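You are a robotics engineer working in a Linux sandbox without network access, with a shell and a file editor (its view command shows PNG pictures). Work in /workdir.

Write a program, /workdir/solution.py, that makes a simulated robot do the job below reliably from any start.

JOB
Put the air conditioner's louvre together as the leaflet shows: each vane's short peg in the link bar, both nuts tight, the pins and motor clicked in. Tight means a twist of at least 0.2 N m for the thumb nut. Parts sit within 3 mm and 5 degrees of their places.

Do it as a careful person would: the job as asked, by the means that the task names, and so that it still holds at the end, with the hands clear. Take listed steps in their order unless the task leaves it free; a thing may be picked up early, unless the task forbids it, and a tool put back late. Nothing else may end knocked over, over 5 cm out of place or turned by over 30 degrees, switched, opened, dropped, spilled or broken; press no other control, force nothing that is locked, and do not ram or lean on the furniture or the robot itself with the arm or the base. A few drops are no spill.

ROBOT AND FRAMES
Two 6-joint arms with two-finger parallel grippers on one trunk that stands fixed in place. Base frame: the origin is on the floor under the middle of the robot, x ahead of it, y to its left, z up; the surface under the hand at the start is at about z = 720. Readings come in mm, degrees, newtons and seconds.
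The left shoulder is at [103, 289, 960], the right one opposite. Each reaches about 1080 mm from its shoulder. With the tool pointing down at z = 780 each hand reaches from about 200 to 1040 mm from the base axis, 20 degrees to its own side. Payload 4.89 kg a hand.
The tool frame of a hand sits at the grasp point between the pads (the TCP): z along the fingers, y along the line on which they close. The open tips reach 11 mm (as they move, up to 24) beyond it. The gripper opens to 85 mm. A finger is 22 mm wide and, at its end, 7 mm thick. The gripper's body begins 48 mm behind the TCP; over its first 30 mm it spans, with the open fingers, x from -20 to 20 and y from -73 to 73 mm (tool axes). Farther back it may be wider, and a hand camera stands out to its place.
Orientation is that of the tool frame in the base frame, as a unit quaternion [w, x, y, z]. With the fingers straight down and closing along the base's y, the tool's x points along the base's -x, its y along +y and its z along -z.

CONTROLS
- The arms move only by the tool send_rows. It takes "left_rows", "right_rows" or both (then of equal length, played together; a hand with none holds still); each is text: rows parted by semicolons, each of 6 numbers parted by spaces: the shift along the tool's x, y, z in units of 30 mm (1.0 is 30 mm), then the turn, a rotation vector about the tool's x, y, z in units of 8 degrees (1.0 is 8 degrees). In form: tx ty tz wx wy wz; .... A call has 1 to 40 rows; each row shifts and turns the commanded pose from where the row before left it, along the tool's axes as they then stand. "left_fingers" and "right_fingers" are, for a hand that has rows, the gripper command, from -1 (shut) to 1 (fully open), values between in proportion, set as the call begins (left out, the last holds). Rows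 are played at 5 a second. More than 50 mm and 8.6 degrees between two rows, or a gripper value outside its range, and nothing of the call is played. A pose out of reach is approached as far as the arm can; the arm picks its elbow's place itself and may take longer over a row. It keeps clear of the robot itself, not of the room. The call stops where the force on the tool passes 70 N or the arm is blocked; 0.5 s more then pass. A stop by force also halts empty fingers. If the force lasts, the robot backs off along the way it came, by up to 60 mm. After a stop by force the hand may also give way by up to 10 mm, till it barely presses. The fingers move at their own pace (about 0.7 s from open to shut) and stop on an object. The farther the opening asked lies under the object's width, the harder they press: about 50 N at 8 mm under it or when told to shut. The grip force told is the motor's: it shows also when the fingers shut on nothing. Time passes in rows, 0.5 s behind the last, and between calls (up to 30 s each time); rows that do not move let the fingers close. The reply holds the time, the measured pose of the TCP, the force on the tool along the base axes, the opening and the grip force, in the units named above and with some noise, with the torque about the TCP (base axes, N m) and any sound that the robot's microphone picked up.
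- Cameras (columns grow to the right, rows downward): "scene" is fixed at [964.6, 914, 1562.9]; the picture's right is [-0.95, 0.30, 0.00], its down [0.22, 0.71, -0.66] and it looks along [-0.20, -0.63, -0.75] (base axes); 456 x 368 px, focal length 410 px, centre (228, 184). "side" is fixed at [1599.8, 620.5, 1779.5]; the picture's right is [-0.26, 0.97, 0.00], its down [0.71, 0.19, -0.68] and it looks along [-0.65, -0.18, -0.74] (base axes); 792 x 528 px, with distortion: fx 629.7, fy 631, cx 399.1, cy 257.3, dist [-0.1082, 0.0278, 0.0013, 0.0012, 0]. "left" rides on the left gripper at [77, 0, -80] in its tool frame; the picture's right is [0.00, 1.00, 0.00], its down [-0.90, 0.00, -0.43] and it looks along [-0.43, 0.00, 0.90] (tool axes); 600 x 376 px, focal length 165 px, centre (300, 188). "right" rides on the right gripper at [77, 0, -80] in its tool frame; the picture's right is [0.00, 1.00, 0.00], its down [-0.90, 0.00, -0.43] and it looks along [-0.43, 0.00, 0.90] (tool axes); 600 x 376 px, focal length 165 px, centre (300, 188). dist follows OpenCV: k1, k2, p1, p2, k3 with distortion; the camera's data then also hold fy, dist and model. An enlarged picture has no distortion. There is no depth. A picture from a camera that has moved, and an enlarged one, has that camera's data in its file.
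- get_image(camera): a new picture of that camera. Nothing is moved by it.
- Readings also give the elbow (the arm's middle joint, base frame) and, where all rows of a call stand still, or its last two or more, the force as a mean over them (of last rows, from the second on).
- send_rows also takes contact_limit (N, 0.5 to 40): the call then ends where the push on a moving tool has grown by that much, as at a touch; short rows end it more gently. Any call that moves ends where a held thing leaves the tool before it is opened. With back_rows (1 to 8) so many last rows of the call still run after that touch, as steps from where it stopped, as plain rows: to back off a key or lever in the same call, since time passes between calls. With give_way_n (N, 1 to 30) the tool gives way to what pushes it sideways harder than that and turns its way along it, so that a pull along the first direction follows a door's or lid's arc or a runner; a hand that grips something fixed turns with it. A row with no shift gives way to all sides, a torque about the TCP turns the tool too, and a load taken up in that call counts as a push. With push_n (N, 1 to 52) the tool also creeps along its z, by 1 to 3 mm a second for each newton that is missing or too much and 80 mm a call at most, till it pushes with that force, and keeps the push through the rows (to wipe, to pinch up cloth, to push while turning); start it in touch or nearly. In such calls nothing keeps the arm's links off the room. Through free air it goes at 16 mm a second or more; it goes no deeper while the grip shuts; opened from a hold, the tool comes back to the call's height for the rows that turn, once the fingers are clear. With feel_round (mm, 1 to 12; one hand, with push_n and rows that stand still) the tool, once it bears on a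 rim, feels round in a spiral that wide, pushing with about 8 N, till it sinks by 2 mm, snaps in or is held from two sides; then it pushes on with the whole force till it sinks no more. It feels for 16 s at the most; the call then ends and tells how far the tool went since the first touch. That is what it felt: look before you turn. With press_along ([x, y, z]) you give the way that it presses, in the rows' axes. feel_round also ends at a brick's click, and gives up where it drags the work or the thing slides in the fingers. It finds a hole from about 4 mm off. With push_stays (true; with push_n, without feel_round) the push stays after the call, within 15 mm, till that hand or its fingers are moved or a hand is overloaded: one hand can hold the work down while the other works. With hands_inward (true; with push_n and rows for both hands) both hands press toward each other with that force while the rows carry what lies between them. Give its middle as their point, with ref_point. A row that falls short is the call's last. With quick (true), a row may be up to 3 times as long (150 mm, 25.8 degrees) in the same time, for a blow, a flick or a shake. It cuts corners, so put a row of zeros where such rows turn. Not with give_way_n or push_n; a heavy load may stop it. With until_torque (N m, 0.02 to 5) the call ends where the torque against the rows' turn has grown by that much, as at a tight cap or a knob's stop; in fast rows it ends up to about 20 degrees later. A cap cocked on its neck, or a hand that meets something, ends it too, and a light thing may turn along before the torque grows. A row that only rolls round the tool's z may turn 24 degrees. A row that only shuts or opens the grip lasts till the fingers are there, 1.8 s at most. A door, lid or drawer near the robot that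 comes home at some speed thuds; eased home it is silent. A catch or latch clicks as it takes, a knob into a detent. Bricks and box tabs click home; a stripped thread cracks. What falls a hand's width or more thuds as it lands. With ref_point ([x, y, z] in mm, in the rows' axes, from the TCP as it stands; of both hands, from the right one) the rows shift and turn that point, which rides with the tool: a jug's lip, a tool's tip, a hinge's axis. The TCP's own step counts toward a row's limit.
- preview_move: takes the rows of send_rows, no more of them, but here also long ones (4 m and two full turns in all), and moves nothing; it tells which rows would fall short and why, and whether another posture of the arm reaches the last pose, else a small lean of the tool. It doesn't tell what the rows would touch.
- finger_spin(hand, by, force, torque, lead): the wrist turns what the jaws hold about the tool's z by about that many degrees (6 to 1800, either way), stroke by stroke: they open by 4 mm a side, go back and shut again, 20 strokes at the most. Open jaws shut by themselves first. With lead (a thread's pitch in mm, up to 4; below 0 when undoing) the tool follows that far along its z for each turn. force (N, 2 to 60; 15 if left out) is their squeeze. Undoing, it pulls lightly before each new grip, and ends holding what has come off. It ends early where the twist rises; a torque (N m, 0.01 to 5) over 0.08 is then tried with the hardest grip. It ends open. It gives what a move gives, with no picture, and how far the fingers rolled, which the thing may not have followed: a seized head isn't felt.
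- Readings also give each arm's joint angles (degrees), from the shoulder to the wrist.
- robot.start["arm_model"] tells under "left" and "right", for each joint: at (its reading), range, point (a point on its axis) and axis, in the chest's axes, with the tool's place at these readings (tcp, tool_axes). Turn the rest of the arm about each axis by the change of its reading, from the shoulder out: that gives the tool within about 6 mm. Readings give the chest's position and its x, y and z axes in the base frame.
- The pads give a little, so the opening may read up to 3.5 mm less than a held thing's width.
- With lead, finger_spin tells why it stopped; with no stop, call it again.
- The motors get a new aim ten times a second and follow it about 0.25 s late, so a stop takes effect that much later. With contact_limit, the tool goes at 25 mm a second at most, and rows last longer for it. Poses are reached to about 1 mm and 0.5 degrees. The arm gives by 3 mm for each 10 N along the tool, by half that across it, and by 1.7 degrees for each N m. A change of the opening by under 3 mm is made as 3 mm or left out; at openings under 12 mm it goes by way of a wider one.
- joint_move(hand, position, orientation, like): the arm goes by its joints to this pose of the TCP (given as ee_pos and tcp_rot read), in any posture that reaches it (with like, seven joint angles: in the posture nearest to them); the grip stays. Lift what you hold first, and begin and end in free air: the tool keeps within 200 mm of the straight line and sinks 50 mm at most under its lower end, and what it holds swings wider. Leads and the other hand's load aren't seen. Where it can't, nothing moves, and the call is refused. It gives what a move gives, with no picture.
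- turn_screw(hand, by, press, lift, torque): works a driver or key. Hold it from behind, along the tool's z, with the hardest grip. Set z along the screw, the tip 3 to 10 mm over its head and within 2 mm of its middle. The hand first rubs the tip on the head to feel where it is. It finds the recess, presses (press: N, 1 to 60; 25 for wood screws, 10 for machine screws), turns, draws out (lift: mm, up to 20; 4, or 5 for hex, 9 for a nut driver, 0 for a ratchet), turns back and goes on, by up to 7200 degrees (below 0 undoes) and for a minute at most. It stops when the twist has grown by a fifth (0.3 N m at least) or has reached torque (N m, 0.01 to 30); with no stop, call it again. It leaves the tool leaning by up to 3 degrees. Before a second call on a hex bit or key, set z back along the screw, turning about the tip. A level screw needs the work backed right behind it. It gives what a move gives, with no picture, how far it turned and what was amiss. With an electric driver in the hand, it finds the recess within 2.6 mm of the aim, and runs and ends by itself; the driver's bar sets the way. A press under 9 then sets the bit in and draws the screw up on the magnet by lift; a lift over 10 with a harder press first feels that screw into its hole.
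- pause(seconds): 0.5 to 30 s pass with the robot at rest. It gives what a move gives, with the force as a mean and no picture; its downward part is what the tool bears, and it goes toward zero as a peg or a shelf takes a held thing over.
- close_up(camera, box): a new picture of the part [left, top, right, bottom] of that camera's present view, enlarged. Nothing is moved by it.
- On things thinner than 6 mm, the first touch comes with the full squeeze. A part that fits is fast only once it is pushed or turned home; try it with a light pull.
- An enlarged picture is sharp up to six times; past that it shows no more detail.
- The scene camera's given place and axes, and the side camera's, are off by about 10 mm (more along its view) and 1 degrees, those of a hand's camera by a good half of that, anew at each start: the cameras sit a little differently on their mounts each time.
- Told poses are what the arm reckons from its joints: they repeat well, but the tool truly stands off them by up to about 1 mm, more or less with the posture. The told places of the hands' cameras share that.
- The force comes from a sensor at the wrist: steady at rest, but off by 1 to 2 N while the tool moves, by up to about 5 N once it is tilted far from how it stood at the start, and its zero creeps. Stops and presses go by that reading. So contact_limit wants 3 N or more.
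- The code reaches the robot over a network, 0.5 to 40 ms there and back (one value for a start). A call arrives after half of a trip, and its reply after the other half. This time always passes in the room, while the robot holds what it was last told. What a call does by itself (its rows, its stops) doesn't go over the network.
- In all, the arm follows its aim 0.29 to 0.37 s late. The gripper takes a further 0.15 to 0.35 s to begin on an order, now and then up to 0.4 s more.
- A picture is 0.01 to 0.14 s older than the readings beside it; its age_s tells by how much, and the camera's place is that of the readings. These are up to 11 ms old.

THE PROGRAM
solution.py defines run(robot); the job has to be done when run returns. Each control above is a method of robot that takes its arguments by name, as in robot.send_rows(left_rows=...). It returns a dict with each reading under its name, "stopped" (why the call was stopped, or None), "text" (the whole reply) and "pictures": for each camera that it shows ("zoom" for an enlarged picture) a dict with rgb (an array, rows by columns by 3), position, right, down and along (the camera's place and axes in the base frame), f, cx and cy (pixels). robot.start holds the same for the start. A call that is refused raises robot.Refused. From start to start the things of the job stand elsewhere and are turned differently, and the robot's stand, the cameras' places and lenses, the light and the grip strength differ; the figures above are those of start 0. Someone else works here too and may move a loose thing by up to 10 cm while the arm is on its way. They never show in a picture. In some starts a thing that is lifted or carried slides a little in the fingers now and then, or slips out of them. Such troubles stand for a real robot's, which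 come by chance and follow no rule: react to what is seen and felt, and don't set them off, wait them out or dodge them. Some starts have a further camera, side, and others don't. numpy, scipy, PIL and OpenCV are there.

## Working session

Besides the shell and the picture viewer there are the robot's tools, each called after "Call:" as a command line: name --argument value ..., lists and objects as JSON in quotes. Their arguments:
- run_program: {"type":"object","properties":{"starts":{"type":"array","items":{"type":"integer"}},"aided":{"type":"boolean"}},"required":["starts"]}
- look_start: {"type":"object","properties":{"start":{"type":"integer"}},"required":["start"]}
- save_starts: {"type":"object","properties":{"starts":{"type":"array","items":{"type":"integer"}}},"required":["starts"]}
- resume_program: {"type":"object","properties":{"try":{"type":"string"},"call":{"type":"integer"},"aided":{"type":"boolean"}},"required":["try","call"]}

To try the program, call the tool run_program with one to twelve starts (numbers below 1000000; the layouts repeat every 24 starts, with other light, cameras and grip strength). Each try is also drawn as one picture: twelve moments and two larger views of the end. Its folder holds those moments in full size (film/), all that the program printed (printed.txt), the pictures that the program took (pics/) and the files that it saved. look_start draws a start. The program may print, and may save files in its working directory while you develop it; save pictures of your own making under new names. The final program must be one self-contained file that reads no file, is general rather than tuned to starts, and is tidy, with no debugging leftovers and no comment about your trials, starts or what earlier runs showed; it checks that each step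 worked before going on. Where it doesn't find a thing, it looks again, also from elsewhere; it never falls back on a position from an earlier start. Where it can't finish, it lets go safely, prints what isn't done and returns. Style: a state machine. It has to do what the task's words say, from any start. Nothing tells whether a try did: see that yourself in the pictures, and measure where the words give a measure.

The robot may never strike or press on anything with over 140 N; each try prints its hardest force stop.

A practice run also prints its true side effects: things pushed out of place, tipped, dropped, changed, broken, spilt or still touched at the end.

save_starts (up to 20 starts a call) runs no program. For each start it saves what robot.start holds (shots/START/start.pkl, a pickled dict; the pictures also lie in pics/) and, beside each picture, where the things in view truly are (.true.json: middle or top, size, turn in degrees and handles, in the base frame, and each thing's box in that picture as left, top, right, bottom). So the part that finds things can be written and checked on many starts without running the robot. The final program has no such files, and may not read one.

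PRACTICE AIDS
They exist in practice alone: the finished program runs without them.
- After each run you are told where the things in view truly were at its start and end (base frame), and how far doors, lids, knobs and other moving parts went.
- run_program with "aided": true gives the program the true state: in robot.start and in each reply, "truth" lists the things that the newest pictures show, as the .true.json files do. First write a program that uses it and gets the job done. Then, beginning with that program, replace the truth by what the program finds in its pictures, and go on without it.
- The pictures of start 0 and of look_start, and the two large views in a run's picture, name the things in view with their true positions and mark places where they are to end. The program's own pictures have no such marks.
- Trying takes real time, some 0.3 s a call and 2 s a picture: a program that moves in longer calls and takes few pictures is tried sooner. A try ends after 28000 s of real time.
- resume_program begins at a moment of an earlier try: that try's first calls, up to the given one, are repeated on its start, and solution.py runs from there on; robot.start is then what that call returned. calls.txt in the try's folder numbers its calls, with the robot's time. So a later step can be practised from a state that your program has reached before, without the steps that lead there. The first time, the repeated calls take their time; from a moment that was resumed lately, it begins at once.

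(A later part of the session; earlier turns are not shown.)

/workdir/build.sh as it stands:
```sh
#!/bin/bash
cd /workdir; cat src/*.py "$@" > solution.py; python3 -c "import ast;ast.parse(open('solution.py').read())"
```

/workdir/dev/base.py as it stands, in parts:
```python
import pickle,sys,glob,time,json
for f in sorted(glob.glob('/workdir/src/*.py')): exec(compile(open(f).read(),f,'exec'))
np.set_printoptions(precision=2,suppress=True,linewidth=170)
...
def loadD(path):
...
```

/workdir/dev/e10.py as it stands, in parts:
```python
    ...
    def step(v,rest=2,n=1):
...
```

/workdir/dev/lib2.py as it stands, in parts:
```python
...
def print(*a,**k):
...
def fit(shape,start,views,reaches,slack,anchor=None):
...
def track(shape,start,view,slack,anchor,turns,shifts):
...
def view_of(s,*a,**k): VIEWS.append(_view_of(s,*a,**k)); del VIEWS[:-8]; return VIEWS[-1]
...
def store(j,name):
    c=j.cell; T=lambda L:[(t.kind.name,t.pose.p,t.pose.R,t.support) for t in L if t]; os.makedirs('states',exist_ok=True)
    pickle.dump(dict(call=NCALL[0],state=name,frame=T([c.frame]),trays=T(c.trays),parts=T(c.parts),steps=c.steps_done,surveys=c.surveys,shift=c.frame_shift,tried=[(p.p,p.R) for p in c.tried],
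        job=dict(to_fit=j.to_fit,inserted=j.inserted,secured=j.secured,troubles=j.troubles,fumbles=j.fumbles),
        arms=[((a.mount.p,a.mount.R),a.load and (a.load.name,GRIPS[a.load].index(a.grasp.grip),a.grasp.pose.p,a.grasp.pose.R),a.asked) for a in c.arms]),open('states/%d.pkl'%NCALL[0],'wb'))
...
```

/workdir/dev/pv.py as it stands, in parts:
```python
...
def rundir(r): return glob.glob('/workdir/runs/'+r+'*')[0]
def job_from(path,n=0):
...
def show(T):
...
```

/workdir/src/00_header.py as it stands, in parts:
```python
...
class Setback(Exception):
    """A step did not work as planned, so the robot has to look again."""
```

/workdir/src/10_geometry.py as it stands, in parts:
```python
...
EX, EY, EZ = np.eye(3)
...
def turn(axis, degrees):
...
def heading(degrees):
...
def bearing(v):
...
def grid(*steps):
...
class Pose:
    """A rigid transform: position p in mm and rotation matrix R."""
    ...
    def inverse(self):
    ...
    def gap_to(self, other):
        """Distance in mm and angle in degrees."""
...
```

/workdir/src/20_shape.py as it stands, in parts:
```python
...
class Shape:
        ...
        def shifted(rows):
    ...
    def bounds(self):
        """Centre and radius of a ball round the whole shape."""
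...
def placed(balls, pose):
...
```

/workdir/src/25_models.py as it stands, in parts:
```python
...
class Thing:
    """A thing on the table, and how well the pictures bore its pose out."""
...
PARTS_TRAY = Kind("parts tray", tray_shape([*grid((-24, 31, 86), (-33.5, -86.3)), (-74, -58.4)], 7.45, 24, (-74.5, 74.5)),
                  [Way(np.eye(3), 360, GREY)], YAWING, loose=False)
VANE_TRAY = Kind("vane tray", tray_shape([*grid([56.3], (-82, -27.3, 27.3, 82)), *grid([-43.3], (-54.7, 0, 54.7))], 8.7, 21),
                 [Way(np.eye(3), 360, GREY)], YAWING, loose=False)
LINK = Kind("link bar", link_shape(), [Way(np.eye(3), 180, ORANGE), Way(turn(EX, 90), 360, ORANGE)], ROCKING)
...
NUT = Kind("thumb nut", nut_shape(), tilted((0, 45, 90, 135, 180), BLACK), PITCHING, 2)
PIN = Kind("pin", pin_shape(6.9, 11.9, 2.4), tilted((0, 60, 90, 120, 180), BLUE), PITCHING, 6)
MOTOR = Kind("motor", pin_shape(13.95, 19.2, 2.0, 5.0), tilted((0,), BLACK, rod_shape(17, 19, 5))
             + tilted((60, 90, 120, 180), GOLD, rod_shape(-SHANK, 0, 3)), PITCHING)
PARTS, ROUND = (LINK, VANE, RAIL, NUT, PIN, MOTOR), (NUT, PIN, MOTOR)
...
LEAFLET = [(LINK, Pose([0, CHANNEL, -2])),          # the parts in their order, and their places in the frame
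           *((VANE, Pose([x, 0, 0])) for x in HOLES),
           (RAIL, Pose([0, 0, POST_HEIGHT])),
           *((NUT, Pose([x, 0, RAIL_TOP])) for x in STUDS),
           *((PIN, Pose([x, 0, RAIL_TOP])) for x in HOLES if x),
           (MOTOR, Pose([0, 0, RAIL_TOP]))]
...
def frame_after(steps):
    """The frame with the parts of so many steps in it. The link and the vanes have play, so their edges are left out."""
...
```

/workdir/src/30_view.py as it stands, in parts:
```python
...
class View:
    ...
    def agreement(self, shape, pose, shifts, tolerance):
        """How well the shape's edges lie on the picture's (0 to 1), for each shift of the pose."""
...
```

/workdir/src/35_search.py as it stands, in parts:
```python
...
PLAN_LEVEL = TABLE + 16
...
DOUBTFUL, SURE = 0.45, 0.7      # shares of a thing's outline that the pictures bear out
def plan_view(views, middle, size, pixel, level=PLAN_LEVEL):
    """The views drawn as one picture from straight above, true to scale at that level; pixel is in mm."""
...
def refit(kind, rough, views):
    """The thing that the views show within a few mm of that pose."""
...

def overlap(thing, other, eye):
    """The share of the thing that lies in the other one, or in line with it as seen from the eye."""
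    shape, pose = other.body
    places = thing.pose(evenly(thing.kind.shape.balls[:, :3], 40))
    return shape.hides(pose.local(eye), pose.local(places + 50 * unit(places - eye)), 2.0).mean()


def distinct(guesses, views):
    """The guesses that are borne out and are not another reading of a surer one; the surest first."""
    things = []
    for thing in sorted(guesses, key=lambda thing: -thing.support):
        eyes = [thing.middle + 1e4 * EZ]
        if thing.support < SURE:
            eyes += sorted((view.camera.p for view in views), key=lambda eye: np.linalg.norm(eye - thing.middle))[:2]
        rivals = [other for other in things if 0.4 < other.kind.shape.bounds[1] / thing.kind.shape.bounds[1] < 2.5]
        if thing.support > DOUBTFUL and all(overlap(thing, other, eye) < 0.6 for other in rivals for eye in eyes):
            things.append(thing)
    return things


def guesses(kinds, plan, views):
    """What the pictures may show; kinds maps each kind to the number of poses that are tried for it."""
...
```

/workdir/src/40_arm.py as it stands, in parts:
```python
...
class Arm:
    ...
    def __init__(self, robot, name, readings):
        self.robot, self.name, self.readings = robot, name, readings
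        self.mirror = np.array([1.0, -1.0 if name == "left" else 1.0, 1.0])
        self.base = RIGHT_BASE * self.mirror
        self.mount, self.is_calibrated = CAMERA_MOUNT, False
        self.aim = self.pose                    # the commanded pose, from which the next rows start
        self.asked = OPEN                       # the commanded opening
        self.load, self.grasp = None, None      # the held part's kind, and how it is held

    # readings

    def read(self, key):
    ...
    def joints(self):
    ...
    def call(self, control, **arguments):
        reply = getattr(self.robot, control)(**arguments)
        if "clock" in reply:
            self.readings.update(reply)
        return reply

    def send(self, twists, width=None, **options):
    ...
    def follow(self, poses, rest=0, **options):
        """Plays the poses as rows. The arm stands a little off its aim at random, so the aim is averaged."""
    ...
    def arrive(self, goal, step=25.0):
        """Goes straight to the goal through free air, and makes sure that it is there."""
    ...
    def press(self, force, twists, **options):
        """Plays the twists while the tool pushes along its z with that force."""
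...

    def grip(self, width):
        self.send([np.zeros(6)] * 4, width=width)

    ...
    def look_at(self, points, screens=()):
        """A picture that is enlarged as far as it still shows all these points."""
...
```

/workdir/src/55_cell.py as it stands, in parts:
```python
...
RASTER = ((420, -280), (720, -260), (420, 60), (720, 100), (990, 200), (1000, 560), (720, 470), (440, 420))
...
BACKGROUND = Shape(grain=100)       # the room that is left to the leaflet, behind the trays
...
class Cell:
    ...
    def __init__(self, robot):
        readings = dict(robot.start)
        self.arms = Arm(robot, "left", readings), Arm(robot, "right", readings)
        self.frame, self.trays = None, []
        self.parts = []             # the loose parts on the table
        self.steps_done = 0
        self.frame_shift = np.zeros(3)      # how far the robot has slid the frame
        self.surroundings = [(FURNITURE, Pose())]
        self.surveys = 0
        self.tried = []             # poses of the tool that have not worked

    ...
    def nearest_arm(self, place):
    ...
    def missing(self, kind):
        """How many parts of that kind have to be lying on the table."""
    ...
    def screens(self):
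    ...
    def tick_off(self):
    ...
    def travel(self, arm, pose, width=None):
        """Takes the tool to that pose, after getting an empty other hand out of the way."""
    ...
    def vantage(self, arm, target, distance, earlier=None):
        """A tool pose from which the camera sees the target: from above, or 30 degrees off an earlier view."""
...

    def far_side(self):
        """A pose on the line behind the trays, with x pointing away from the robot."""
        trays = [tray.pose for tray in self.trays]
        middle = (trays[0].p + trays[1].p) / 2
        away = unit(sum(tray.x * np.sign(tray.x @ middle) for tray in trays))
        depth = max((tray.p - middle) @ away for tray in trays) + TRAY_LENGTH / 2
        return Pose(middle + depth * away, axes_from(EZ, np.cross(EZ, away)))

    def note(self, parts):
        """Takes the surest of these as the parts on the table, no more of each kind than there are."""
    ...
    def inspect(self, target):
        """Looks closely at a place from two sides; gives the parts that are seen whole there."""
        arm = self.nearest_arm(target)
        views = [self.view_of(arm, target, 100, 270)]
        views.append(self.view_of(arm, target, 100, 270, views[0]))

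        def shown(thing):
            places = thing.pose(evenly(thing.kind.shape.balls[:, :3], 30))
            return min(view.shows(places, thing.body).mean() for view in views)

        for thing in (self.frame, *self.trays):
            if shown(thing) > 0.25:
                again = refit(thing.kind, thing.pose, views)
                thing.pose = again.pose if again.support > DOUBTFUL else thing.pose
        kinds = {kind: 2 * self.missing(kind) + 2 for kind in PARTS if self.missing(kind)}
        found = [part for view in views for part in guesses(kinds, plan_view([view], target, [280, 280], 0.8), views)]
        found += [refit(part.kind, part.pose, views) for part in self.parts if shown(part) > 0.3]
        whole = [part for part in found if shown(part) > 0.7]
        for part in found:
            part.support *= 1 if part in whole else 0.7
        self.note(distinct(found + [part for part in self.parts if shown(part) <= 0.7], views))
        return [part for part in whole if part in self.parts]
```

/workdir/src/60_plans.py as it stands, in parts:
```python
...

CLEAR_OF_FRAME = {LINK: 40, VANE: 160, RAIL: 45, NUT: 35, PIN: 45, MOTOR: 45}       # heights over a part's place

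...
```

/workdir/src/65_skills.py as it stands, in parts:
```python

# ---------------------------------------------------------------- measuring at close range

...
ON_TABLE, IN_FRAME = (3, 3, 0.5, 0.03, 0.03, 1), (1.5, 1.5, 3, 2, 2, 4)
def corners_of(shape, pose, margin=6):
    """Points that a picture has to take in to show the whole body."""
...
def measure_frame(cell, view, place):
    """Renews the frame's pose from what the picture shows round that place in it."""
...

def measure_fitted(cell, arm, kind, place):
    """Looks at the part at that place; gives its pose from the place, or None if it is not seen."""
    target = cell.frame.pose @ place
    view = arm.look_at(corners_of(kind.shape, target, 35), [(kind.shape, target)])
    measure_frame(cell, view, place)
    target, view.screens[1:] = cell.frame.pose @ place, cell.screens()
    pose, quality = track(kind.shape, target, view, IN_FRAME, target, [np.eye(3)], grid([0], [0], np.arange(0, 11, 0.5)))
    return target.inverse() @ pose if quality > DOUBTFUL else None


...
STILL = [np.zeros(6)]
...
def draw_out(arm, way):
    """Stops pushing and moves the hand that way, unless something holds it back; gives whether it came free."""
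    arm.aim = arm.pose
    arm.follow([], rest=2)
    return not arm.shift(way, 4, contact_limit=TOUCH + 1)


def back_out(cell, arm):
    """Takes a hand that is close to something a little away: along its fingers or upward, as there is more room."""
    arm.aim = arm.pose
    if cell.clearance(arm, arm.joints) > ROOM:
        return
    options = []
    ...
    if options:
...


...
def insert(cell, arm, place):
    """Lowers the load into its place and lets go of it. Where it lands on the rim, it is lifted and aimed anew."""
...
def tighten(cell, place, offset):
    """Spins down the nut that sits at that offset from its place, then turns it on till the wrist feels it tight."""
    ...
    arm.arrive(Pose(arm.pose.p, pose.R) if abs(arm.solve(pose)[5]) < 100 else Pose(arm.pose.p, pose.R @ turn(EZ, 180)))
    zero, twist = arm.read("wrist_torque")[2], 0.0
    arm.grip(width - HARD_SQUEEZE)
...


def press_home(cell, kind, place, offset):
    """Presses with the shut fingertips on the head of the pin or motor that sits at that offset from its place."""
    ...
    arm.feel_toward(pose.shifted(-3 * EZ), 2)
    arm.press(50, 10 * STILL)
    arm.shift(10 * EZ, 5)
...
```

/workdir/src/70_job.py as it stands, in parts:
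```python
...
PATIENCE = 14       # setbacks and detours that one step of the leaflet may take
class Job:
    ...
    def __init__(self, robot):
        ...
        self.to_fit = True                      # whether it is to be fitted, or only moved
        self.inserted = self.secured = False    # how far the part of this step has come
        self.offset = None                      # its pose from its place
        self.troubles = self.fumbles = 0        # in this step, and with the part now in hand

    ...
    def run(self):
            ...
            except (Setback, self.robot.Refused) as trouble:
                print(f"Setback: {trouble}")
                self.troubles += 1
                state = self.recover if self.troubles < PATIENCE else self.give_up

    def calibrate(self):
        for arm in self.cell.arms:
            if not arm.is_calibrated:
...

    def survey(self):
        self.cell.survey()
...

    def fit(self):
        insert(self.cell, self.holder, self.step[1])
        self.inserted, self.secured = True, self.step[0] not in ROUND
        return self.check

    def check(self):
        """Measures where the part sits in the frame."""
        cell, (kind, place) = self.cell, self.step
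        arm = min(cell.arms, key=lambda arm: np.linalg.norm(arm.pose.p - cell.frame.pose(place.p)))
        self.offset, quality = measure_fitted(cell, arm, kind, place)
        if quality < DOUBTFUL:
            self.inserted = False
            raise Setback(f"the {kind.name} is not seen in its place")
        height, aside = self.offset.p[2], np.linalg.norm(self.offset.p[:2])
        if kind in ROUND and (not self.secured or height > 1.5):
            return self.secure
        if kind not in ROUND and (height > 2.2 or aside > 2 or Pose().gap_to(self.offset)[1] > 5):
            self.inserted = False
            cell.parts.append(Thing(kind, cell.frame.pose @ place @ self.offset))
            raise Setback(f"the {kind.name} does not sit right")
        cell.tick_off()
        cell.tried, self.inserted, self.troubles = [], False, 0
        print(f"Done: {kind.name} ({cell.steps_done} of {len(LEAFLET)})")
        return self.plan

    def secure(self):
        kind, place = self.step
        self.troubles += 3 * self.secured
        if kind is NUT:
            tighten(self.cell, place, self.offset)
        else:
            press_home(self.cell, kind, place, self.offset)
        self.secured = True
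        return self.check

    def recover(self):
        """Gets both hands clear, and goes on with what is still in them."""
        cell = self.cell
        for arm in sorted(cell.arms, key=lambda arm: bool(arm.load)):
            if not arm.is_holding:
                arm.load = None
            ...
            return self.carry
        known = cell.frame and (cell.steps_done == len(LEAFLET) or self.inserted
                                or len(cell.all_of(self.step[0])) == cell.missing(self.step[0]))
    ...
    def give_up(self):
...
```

```bash
cd /workdir && cat > dev/ed.py <<'E'
class F:
    def __init__(s,p): s.p='/workdir/src/'+p+'.py'; s.s=open(s.p).read()
    def rep(s,a,b):
        assert a in s.s,a; s.s=s.s.replace(a,b); return s
    def between(s,a,b,new):
        i=s.s.index(a); j=s.s.index(b,i) if b else len(s.s); s.s=s.s[:i]+new+s.s[j:]; return s
    def save(s): open(s.p,'w').write(s.s)
E
python3 - <<'E'
exec(open('dev/ed.py').read())
f=F('40_arm')
f.rep('''        self.load, self.grasp = None, None      # the held part's kind, and how it is held
''','''        self.load, self.grasp = None, None      # the held part's kind, and how it is held
        self.has_heard_snap = False
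''')
f.rep('''            self.readings.update(reply)
''','''            self.readings.update(reply)
            self.has_heard_snap |= "snap" in reply["text"]
''')
f.rep('''    def grip(self, width):''','''    def unwind(self):
        """Rolls the wrist back to the middle of its range."""
        self.aim = self.pose
        angles = np.linspace(0, -self.joints[5] * self.mirror[1], 24)[1:]
        self.follow([self.aim @ Pose(R=turn(EZ, angle)) for angle in angles], rest=1)

    def grip(self, width):''').save()
f=F('65_skills')
f.between('''    arm.aim = arm.pose
    arm.arrive(Pose(arm.pose.p, pose.R) if''','    zero, twist','    arm.unwind()\n')
f.between("def measure_fitted(","# ------",'''def measure_fitted(cell, kind, place):
    """Looks at the part at that place, if need be from several sides; gives its pose from the place, or None."""
    middle, view = (cell.frame.pose @ place)(kind.shape.bounds[0]), None
    arm = min(cell.arms, key=lambda arm: np.linalg.norm(arm.pose.p - middle))
    for _ in range(3):
        if view or np.linalg.norm(arm.pose.p - middle) > 150:
            arm = cell.nearest_arm(middle)
            cell.travel(arm, cell.vantage(arm, middle, 200 + kind.shape.bounds[1], view))
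        target = cell.frame.pose @ place
        view = arm.look_at(corners_of(kind.shape, target, 35), [(kind.shape, target)])
        measure_frame(cell, view, place)
        target, view.screens[1:] = cell.frame.pose @ place, cell.screens()
        pose, quality = track(kind.shape, target, view, IN_FRAME, target, [np.eye(3)], np.outer(np.arange(0, 11, 0.5), EZ))
        if quality > DOUBTFUL:
            return target.inverse() @ pose
    return None


''')
f.rep("arm.press(50, 10 * STILL)","arm.press(52, 10 * STILL)")
f.save()
F('60_plans').rep("CLEAR_OF_FRAME = {LINK: 40,","CLEAR_OF_FRAME = {LINK: 160,").save()
f=F('35_search')
f.rep('''def overlap(''','''def shoved(thing, views):
    """The thing where the views show it, if it has been shoved by up to 120 mm and 40 degrees."""
    shifts, options = grid(range(-120, 121, 4), range(-120, 121, 4), [0]), []
    for yaw in range(-40, 41, 2):
        pose = Pose(thing.pose.p, turn(EZ, yaw) @ thing.pose.R)
        scores = sum(view.agreement(thing.kind.shape, pose, shifts, 3) for view in views)
        options.append((scores.max(), pose.shifted(shifts[scores.argmax()])))
    starts = [thing.pose] + [pose for _, pose in sorted(options, key=lambda option: -option[0])[:4]]
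    return max((refit(thing.kind, start, views) for start in starts), key=lambda option: option.support)


def overlap(''').save()
f=F('55_cell')
f.rep('''        self.frame, self.trays = None, []
''','''        self.frame, self.trays = None, []
        self.is_frame_lost = False
''')
f.between("    def survey(self):","    def far_side",'''    def pair_of_views(self, target, radius, distance):
        arm = self.nearest_arm(target)
        first = self.view_of(arm, target, radius, distance)
        return [first, self.view_of(arm, target, radius, distance, first)]

    def find_frame(self):
        """Looks for the frame round the place where it was."""
        self.surveys += 1
        views = self.pair_of_views(self.frame.middle, 240, 400)
        for view in views:
            view.screens[1:] = []
        frame = shoved(self.frame, views)
        if frame.support < DOUBTFUL:
            raise Setback("the frame is not in sight")
        self.frame, self.is_frame_lost = frame, False

    def survey(self):
        """Looks over the whole table, each time from other places."""
        side = -1 if self.surveys % 3 == 2 and not self.frame else 1
        places = [np.array([x, side * y, PLAN_LEVEL]) + 45 * heading(140 * self.surveys) * min(self.surveys, 1)
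                  for x, y in RASTER]
        self.surveys += 1
        self.take_stock([self.view_of(self.nearest_arm(place), place, 225, 400) for place in places], [720, 130 * side])

    def take_stock(self, views, middle, size=(1000, 1250)):
        """Finds the frame, the trays and the loose parts in views of the whole table."""
        for view in views:
            view.screens[1:] = []
        kinds = frame_after(self.steps_done), PARTS_TRAY, VANE_TRAY
        found = guesses(dict.fromkeys(kinds[bool(self.frame):], 5), plan_view(views, middle, size, 2.5), views)
        if self.frame:
            found += [shoved(self.frame, views), *(refit(tray.kind, tray.pose, views) for tray in self.trays)]
        surest = {thing.kind: thing for thing in reversed(distinct(found, views))}
        if len(surest) < len(kinds):
            raise Setback("the frame and its two trays are not all in sight")
        self.frame, *self.trays = (surest[kind] for kind in kinds)
        self.is_frame_lost, self.surroundings[1:] = False, [(BACKGROUND, self.far_side())]
        for view in views:
            view.screens[1:] = self.screens()
        kinds = {kind: 4 * self.missing(kind) + 4 for kind in PARTS if self.missing(kind)}
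        found = guesses(kinds, plan_view(views, middle, size, 1.5), views)
        self.note(distinct(found + [refit(part.kind, part.pose, views) for part in self.parts], views))

''')
f.between('''        arm = self.nearest_arm(target)
        views = [self.view_of(arm, target, 100, 270)]''','''
        def shown''','''        views = self.pair_of_views(target, 100, 270)
''').save()
f=F('70_job')
f.rep('''        self.inserted = self.secured = False    # how far the part of this step has come
''','''        self.inserted, self.securings = False, 0    # how far the part of this step has come
''')
f.between("    def fit(self):","    def recover",'''    def fit(self):
        for arm in self.cell.arms:
            arm.has_heard_snap = False
        insert(self.cell, self.holder, self.step[1])
        self.inserted, self.securings, self.is_tight = True, 0, False
        return self.check

    def check(self):
        """Measures where the part sits in the frame."""
        cell, (kind, place) = self.cell, self.step
        self.offset = measure_fitted(cell, kind, place)
        if self.offset is None:
            self.inserted = False
            raise Setback(f"the {kind.name} is not seen in its place")
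        is_seated = (self.offset.p[2] < 2 and np.linalg.norm(self.offset.p[:2]) < 2.2
                     and (kind in ROUND or Pose().gap_to(self.offset)[1] < 5))
        if kind is NUT and not (is_seated and self.is_tight):
            return self.screw_down
        if kind in (PIN, MOTOR) and self.securings < 3:
            if not (is_seated and self.securings and any(arm.has_heard_snap for arm in cell.arms)):
                return self.click_in
        if not is_seated:
            self.inserted = False
            cell.parts.append(Thing(kind, cell.frame.pose @ place @ self.offset))
            raise Setback(f"the {kind.name} does not sit right")
        cell.tick_off()
        cell.tried, self.inserted, self.troubles = [], False, 0
        print(f"Done: {kind.name} ({cell.steps_done} of {len(LEAFLET)})")
        return self.plan

    def screw_down(self):
        self.troubles += 3 * bool(self.securings)
        self.securings += 1
        tighten(self.cell, self.step[1], self.offset)
        self.is_tight = True
        return self.check

    def click_in(self):
        self.securings += 1
        press_home(self.cell, *self.step, self.offset)
        return self.check

''')
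f.rep('''        self.offset = None  ''','''        self.is_tight = False
        self.offset = None  ''')
f.rep('''            back_out(cell, arm)
        if self.holder:''','''            back_out(cell, arm)
        if cell.is_frame_lost and self.troubles % 3:
            cell.find_frame()
        if self.holder:''')
f.rep("known = cell.frame and (","known = cell.frame and not cell.is_frame_lost and (")
f.rep('''                print(f"Setback: {trouble}")
                self.troubles += 1
                state = self.recover if self.troubles < PATIENCE else self.give_up
''','''                print(f"Setback: {trouble}")
                self.troubles += 1
                state = self.recover
            if state and self.troubles >= PATIENCE:
                state = self.give_up()
''')
f.save()
E
sed -i "s/secured=j.secured/securings=j.securings,is_tight=j.is_tight/" dev/lib2.py
cat > dev/t3.py <<'E'
exec(open('/workdir/dev/pv.py').read())
r=rundir('019')
LEAFLET[:]=[LEAFLET[0],LEAFLET[1],LEAFLET[2],*[LEAFLET[2]]*5,LEAFLET[8],LEAFLET[10],LEAFLET[10],LEAFLET[11],LEAFLET[12],LEAFLET[17],LEAFLET[9],*LEAFLET[13:17]]
for f in sorted(glob.glob(r+'/survey_*.pkl'))[:2]:
    c=job_from(r+'/states/318.pkl').cell; V=[d['v'] for d in loadD(f)]
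    t=time.time(); th=shoved(c.frame,V); print(th.pose.p,bearing(th.pose.x),th.support,time.time()-t)
    th=shoved(c.frame,V[3:5]); print(th.pose.p,bearing(th.pose.x),th.support,time.time()-t)
    c.take_stock(V,[720,130]); show(c.trays+c.parts); print(time.time()-t)
E
python3 dev/t3.py
```

```text
[750.91 192.92 742.72] 166.51195324075866 0.8658083086633745 8.584042072296143
[750.93 192.9  742.72] 166.5150106927407 0.866015161206044 11.791301727294922
   parts tray [519.61 -21.24 729.02] tilt 0 0.82
   vane tray [955.11 408.12 727.  ] tilt 0 0.65
   thumb nut [253.46  13.52 757.17] tilt 24 0.49
   pin [398.49 107.13 732.68] tilt 0 1.00
   pin [515.48 -31.64 730.1 ] tilt 90 0.97
   pin [ 420.83 -106.86  727.22] tilt 91 0.90
   pin [516.4  -89.82 729.31] tilt 89 0.88
26.210153818130493
[750.84 193.16 742.73] 166.6382436095453 0.7673554021358606 9.820077419281006
[750.85 193.33 742.72] 166.5035751687433 0.6746553351070453 12.561833381652832
   parts tray [519.52 -20.77 729.02] tilt 0 0.82
   vane tray [954.9  408.11 727.  ] tilt 0 0.65
   thumb nut [1066.26  437.94  745.1 ] tilt 117 0.48
   pin [ 420.87 -106.75  727.09] tilt 93 0.92
   pin [515.01 -31.36 730.04] tilt 90 0.88
   pin [515.92 -89.73 729.6 ] tilt 89 0.84
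   pin [394.19  99.38 725.02] tilt 84 0.84
26.782572269439697
```

```bash
cd /workdir && python3 - <<'E'
exec(open('dev/ed.py').read())
f=F('35_search')
f.rep('''    things = []
    for thing in sorted(guesses, key=lambda thing: -thing.support):
''','''    def evidence(thing):
        balls = placed(thing.kind.shape.balls, thing.pose)
        footprint = (np.linalg.norm(balls[:, :2] - thing.middle[:2], axis=1) + balls[:, 3]).max()
        return thing.support * footprint ** 0.3

    things = []
    for thing in sorted(guesses, key=evidence, reverse=True):
''').save()
E
python3 dev/t3.py | head -9; ./build.sh dev/lib2.py
```

```text
[750.91 192.92 742.72] 166.51195324075866 0.8658083086633745 9.072923183441162
[750.93 192.9  742.72] 166.5150106927407 0.866015161206044 12.385201215744019
   parts tray [519.61 -21.24 729.02] tilt 0 0.82
   vane tray [955.11 408.12 727.  ] tilt 0 0.65
   thumb nut [253.46  13.52 757.17] tilt 24 0.49
   pin [515.48 -31.64 730.1 ] tilt 90 0.97
   pin [394.19  98.36 723.44] tilt 90 0.96
   pin [ 420.83 -106.86  727.22] tilt 91 0.90
   pin [516.4  -89.82 729.31] tilt 89 0.88
```

Call:
run_program --starts '[60,48,50,53]'

```text
start 60: the program ran to its end; ended at 2206 s after 895 calls; force stops 0; side effects: none; picture: runs/021_start60/film.png
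truly, at the start (base frame, mm): louvre frame middle [771.0, 234.0, 805.0], turned 142.0 degrees; link bar middle [536.0, -8.0, 748.0], turned -47.0 degrees; louvre vane middle [1090.0, 421.0, 733.0], turned 45.0 degrees; louvre vane middle [948.0, 423.0, 740.0], turned 129.0 degrees; louvre vane middle [854.0, 444.0, 730.0], turned 115.0 degrees; louvre vane middle [1000.0, 360.0, 743.0], turned 139.0 degrees; louvre vane middle [856.0, 513.0, 733.0], turned 135.0 degrees; louvre vane middle [979.0, 530.0, 732.0], turned 48.0 degrees; louvre vane middle [1074.0, 379.0, 742.0], turned 103.0 degrees; top rail middle [584.0, 37.0, 741.0], turned -47.0 degrees; thumb nut middle [486.0, -146.0, 734.0], turned 38.0 degrees; thumb nut middle [397.0, -46.0, 734.0], turned -5.0 degrees; pivot pin middle [367.0, 39.0, 731.0], turned -59.0 degrees; pivot pin middle [516.0, -35.0, 731.0], turned -170.0 degrees; pivot pin middle [397.0, 100.0, 727.0], turned 154.0 degrees; pivot pin middle [436.0, 147.0, 727.0], turned 129.0 degrees
truly, at the end (base frame, mm): louvre frame middle [771.0, 234.0, 805.0], turned 141.0 degrees; link bar middle [760.0, 219.0, 748.0], turned 141.0 degrees; louvre vane middle [689.0, 294.0, 797.0], turned 146.0 degrees; louvre vane middle [795.0, 209.0, 797.0], turned 142.0 degrees; louvre vane middle [821.0, 188.0, 797.0], turned 142.0 degrees; louvre vane middle [742.0, 251.0, 797.0], turned 141.0 degrees; louvre vane middle [848.0, 166.0, 797.0], turned 143.0 degrees; louvre vane middle [768.0, 230.0, 797.0], turned 142.0 degrees; louvre vane middle [716.0, 273.0, 797.0], turned 143.0 degrees; top rail middle [798.0, 212.0, 873.0], turned -39.0 degrees; thumb nut middle [664.0, 319.0, 888.0], turned -151.0 degrees; thumb nut middle [878.0,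 148.0, 888.0], turned -68.0 degrees; pivot pin middle [851.0, 170.0, 874.0], turned 111.0 degrees; pivot pin middle [746.0, 255.0, 875.0], turned 147.0 degrees; pivot pin middle [719.0, 277.0, 875.0], turned 15.0 degrees; pivot pin middle [825.0, 191.0, 875.0], turned 84.0 degrees
[282] Setback: the right arm has no clear way
[284] Setback: the right arm has no clear way
[286] Setback: the right arm has no clear way
[348] Setback: the vane is not where it was seen
[401] Setback: the top rail is not where it was seen
[405] Setback: the top rail is not where it was seen
[569] Setback: the fingers did not get hold of the pin
[895] The louvre is together.

start 48: the program ran to its end; ended at 2086 s after 907 calls; force stops 1, the hardest at 70 N; side effects: none; picture: runs/021_start48/film.png
truly, at the start (base frame, mm): louvre frame middle [768.0, 241.0, 805.0], turned 145.0 degrees; link bar middle [523.0, -21.0, 748.0], turned -45.0 degrees; louvre vane middle [838.0, 436.0, 735.0], turned -64.0 degrees; louvre vane middle [942.0, 417.0, 739.0], turned 13.0 degrees; louvre vane middle [1056.0, 485.0, 733.0], turned -134.0 degrees; louvre vane middle [915.0, 366.0, 730.0], turned -64.0 degrees; louvre vane middle [838.0, 437.0, 731.0], turned 116.0 degrees; louvre vane middle [899.0, 297.0, 736.0], turned 58.0 degrees; louvre vane middle [910.0, 548.0, 734.0], turned -138.0 degrees; top rail middle [569.0, 25.0, 741.0], turned -45.0 degrees; thumb nut middle [414.0, -102.0, 734.0], turned 153.0 degrees; thumb nut middle [599.0, 92.0, 733.0], turned 147.0 degrees; pivot pin middle [432.0, 90.0, 731.0], turned -28.0 degrees; pivot pin middle [473.0, -89.0, 731.0], turned -58.0 degrees; pivot pin middle [533.0, 129.0, 727.0], turned 68.0 degrees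; pivot pin middle [457.0, -58.0, 731.0], turned 26.0 degrees
truly, at the end (base frame, mm): louvre frame middle [766.0, 241.0, 805.0], turned 144.0 degrees; link bar middle [757.0, 226.0, 748.0], turned 144.0 degrees; louvre vane middle [791.0, 217.0, 797.0], turned 147.0 degrees; louvre vane middle [736.0, 257.0, 797.0], turned 146.0 degrees; louvre vane middle [681.0, 296.0, 797.0], turned 146.0 degrees; louvre vane middle [709.0, 277.0, 797.0], turned 150.0 degrees; louvre vane middle [764.0, 237.0, 797.0], turned 143.0 degrees; louvre vane middle [846.0, 177.0, 797.0], turned 144.0 degrees; louvre vane middle [819.0, 197.0, 797.0], turned 149.0 degrees; top rail middle [766.0, 240.0, 873.0], turned -36.0 degrees; thumb nut middle [877.0, 160.0, 888.0], turned 73.0 degrees; thumb nut middle [655.0, 321.0, 888.0], turned 21.0 degrees; pivot pin middle [821.0, 201.0, 874.0], turned 64.0 degrees; pivot pin middle [793.0, 220.0, 874.0], turned 138.0 degrees; pivot pin middle [683.0, 300.0, 874.0], turned 63.0 degrees; pivot pin middle [710.0, 280.0, 874.0], turned 154.0 degrees
[151] Setback: the fingers did not get hold of the vane
[266] Setback: the vane does not keep its place in the left hand
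[283] Setback: the vane does not keep its place in the left hand
[300] Setback: the vane does not keep its place in the left hand
[400] Setback: the fingers did not get down to the vane
[448] Setback: the top rail is not where it was seen
[773] Setback: the fingers did not get hold of the pin
[782] Setback: the fingers did not get down to the pin
[809] Setback: the fingers did not get down to the pin
[907] The louvre is together.

start 50: the program ran to its end; ended at 2256 s after 893 calls; force stops 0; side effects: none; picture: runs/021_start50/film.png
truly, at the start (base frame, mm): louvre frame middle [695.0, 154.0, 805.0], turned -66.0 degrees; link bar middle [523.0, -21.0, 748.0], turned -45.0 degrees; louvre vane middle [884.0, 488.0, 730.0], turned -59.0 degrees; louvre vane middle [870.0, 259.0, 732.0], turned 90.0 degrees; louvre vane middle [1036.0, 448.0, 733.0], turned 44.0 degrees; louvre vane middle [814.0, 405.0, 730.0], turned 23.0 degrees; louvre vane middle [937.0, 371.0, 730.0], turned 146.0 degrees; louvre vane middle [778.0, 335.0, 726.0], turned -135.0 degrees; louvre vane middle [949.0, 480.0, 743.0], turned -113.0 degrees; top rail middle [569.0, 25.0, 741.0], turned -45.0 degrees; thumb nut middle [301.0, 6.0, 731.0], turned -65.0 degrees; thumb nut middle [450.0, -167.0, 732.0], turned 20.0 degrees; pivot pin middle [348.0, 47.0, 727.0], turned -130.0 degrees; pivot pin middle [611.0, 54.0, 727.0], turned 60.0 degrees; pivot pin middle [441.0, -6.0, 731.0], turned -112.0 degrees; pivot pin middle [386.0, 102.0, 727.0], turned 51.0 degrees
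truly, at the end (base frame, mm): louvre frame middle [694.0, 155.0, 805.0], turned -67.0 degrees; link bar middle [710.0, 162.0, 748.0], turned 113.0 degrees; louvre vane middle [711.0, 125.0, 797.0], turned -68.0 degrees; louvre vane middle [658.0, 250.0, 797.0], turned -68.0 degrees; louvre vane middle [724.0, 94.0, 797.0], turned -65.0 degrees; louvre vane middle [685.0, 188.0, 797.0], turned -65.0 degrees; louvre vane middle [738.0, 63.0, 797.0], turned -66.0 degrees; louvre vane middle [671.0, 219.0, 797.0], turned -68.0 degrees; louvre vane middle [698.0, 157.0, 797.0], turned -62.0 degrees; top rail middle [694.0, 155.0, 873.0], turned -67.0 degrees; thumb nut middle [747.0, 29.0, 888.0], turned -91.0 degrees; thumb nut middle [640.0, 281.0, 888.0], turned -111.0 degrees; pivot pin middle [721.0, 92.0, 874.0], turned -93.0 degrees; pivot pin middle [734.0, 61.0, 874.0], turned -129.0 degrees; pivot pin middle [667.0, 217.0, 874.0], turned 90.0 degrees; pivot pin middle [707.0, 123.0, 874.0], turned -7.0 degrees
[501] Setback: the right hand falls short
[734] Setback: the fingers did not get down to the pin
[743] Setback: the fingers did not get down to the pin
[752] Setback: the fingers did not get down to the pin
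[830] Setback: no hand gets at the motor
[834] Setback: no hand gets at the motor
[838] Setback: no hand gets at the motor
[856] Setback: the left arm has no clear way
[856] Setback: the left arm has no clear way
[856] Setback: the left arm has no clear way
[874] Setback: the left arm has no clear way
[874] Setback: the left arm has no clear way
[874] Setback: the left arm has no clear way
[892] Setback: the left arm has no clear way
[892] Setback: the left arm has no clear way
[893] Not done: motor

start 53: the program ran to its end; ended at 572 s after 274 calls; force stops 0; side effects: none; picture: runs/021_start53/film.png
truly, at the start (base frame, mm): louvre frame middle [620.0, 2.0, 805.0], turned 91.0 degrees; link bar middle [635.0, -295.0, 748.0], turned 0.0 degrees; louvre vane middle [679.0, 265.0, 740.0], turned 120.0 degrees; louvre vane middle [623.0, 337.0, 732.0], turned -109.0 degrees; louvre vane middle [561.0, 269.0, 740.0], turned 158.0 degrees; louvre vane middle [651.0, 219.0, 733.0], turned -92.0 degrees; louvre vane middle [536.0, 255.0, 732.0], turned -44.0 degrees; louvre vane middle [585.0, 434.0, 734.0], turned 88.0 degrees; louvre vane middle [681.0, 438.0, 734.0], turned 88.0 degrees; top rail middle [635.0, -230.0, 741.0], turned 0.0 degrees; thumb nut middle [579.0, -404.0, 734.0], turned -141.0 degrees; thumb nut middle [456.0, -345.0, 730.0], turned 55.0 degrees; pivot pin middle [574.0, -184.0, 731.0], turned 69.0 degrees; pivot pin middle [489.0, -451.0, 727.0], turned -60.0 degrees; pivot pin middle [717.0, -370.0, 731.0], turned 58.0 degrees; pivot pin middle [709.0, -450.0, 727.0], turned -10.0 degrees
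truly, at the end (base frame, mm): louvre frame middle [620.0, 2.0, 805.0], turned 91.0 degrees; link bar middle [602.0, 12.0, 752.0], turned 91.0 degrees; louvre vane middle [679.0, 265.0, 740.0], turned 120.0 degrees; louvre vane middle [623.0, 337.0, 732.0], turned -109.0 degrees; louvre vane middle [561.0, 269.0, 740.0], turned 158.0 degrees; louvre vane middle [651.0, 219.0, 733.0], turned -92.0 degrees; louvre vane middle [536.0, 255.0, 732.0], turned -44.0 degrees; louvre vane middle [585.0, 434.0, 734.0], turned 88.0 degrees; louvre vane middle [681.0, 438.0, 734.0], turned 88.0 degrees; top rail middle [635.0, -230.0, 741.0], turned 0.0 degrees; thumb nut middle [579.0, -404.0, 734.0], turned -141.0 degrees; thumb nut middle [456.0, -345.0, 730.0], turned 55.0 degrees; pivot pin middle [574.0, -184.0, 731.0], turned 69.0 degrees; pivot pin middle [489.0, -451.0, 727.0], turned -60.0 degrees; pivot pin middle [717.0, -370.0, 731.0], turned 58.0 degrees; pivot pin middle [709.0, -450.0, 727.0], turned -10.0 degrees
[40] Setback: the right hand was held up: stopped in row 5 (right hand): the held thing left the tool; the commanded pose is now the measured one
[57] Setback: no link bar is in sight
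[75] Setback: no link bar is in sight
[93] Setback: no link bar is in sight
[111] Setback: no link bar is in sight
[129] Setback: no link bar is in sight
[147] Setback: no link bar is in sight
[165] Setback: no link bar is in sight
[183] Setback: no link bar is in sight
[201] Setback: no link bar is in sight
[219] Setback: no link bar is in sight
[237] Setback: no link bar is in sight
[255] Setback: no link bar is in sight
[273] Setback: no link bar is in sight
[274] Not done: link bar, vane, vane, vane, vane, vane, vane, vane, top rail, thumb nut, thumb nut, pin, pin, pin, pin, pin, pin, motor
```

```bash
cd /workdir && wc -l src/* && ls runs | tail -8 && cat build.sh && cat l.sh
```

```text
    23 src/00_header.py
    92 src/10_geometry.py
   182 src/20_shape.py
   198 src/25_models.py
   156 src/30_view.py
   173 src/35_search.py
   261 src/40_arm.py
   147 src/45_grasps.py
    27 src/50_planning.py
   187 src/55_cell.py
   247 src/60_plans.py
   342 src/65_skills.py
   195 src/70_job.py
  2230 total
017_start36
018_start36
019_start36
020_start36
021_start48
021_start50
021_start53
021_start60
#!/bin/bash
cd /workdir; cat src/*.py "$@" > solution.py; python3 -c "import ast;ast.parse(open('solution.py').read())"
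#!/bin/bash
# l.sh run [from to]: the log without plain moves
d=$(ls -d /workdir/runs/$1* | head -1); [ "$1" = - ] && d=$(ls -d /workdir/runs/* | tail -1)
awk -v a=${2:-0} -v b=${3:-99999} '{n=substr($1,2)+0} n>=a&&n<=b' $d/log.txt | grep -v "^\[[0-9]*\] [lr] send_r [0-9]*  \[[^a-z]*w[^a-z]*$" | grep -v "^\[[0-9]*\] [lr] send_r [0-9]* {'fingers': [-0-9.]*} \[[^a-z]*w[^a-z]*$" | sed "s/  */ /g; s/\[ /[/g; s/(left hand): //; s/(right hand): //; s/the force on the tool changed by as much as.*asked/touch/; s/'contact_limit'/cl/" | cut -c1-${W:-260}
```

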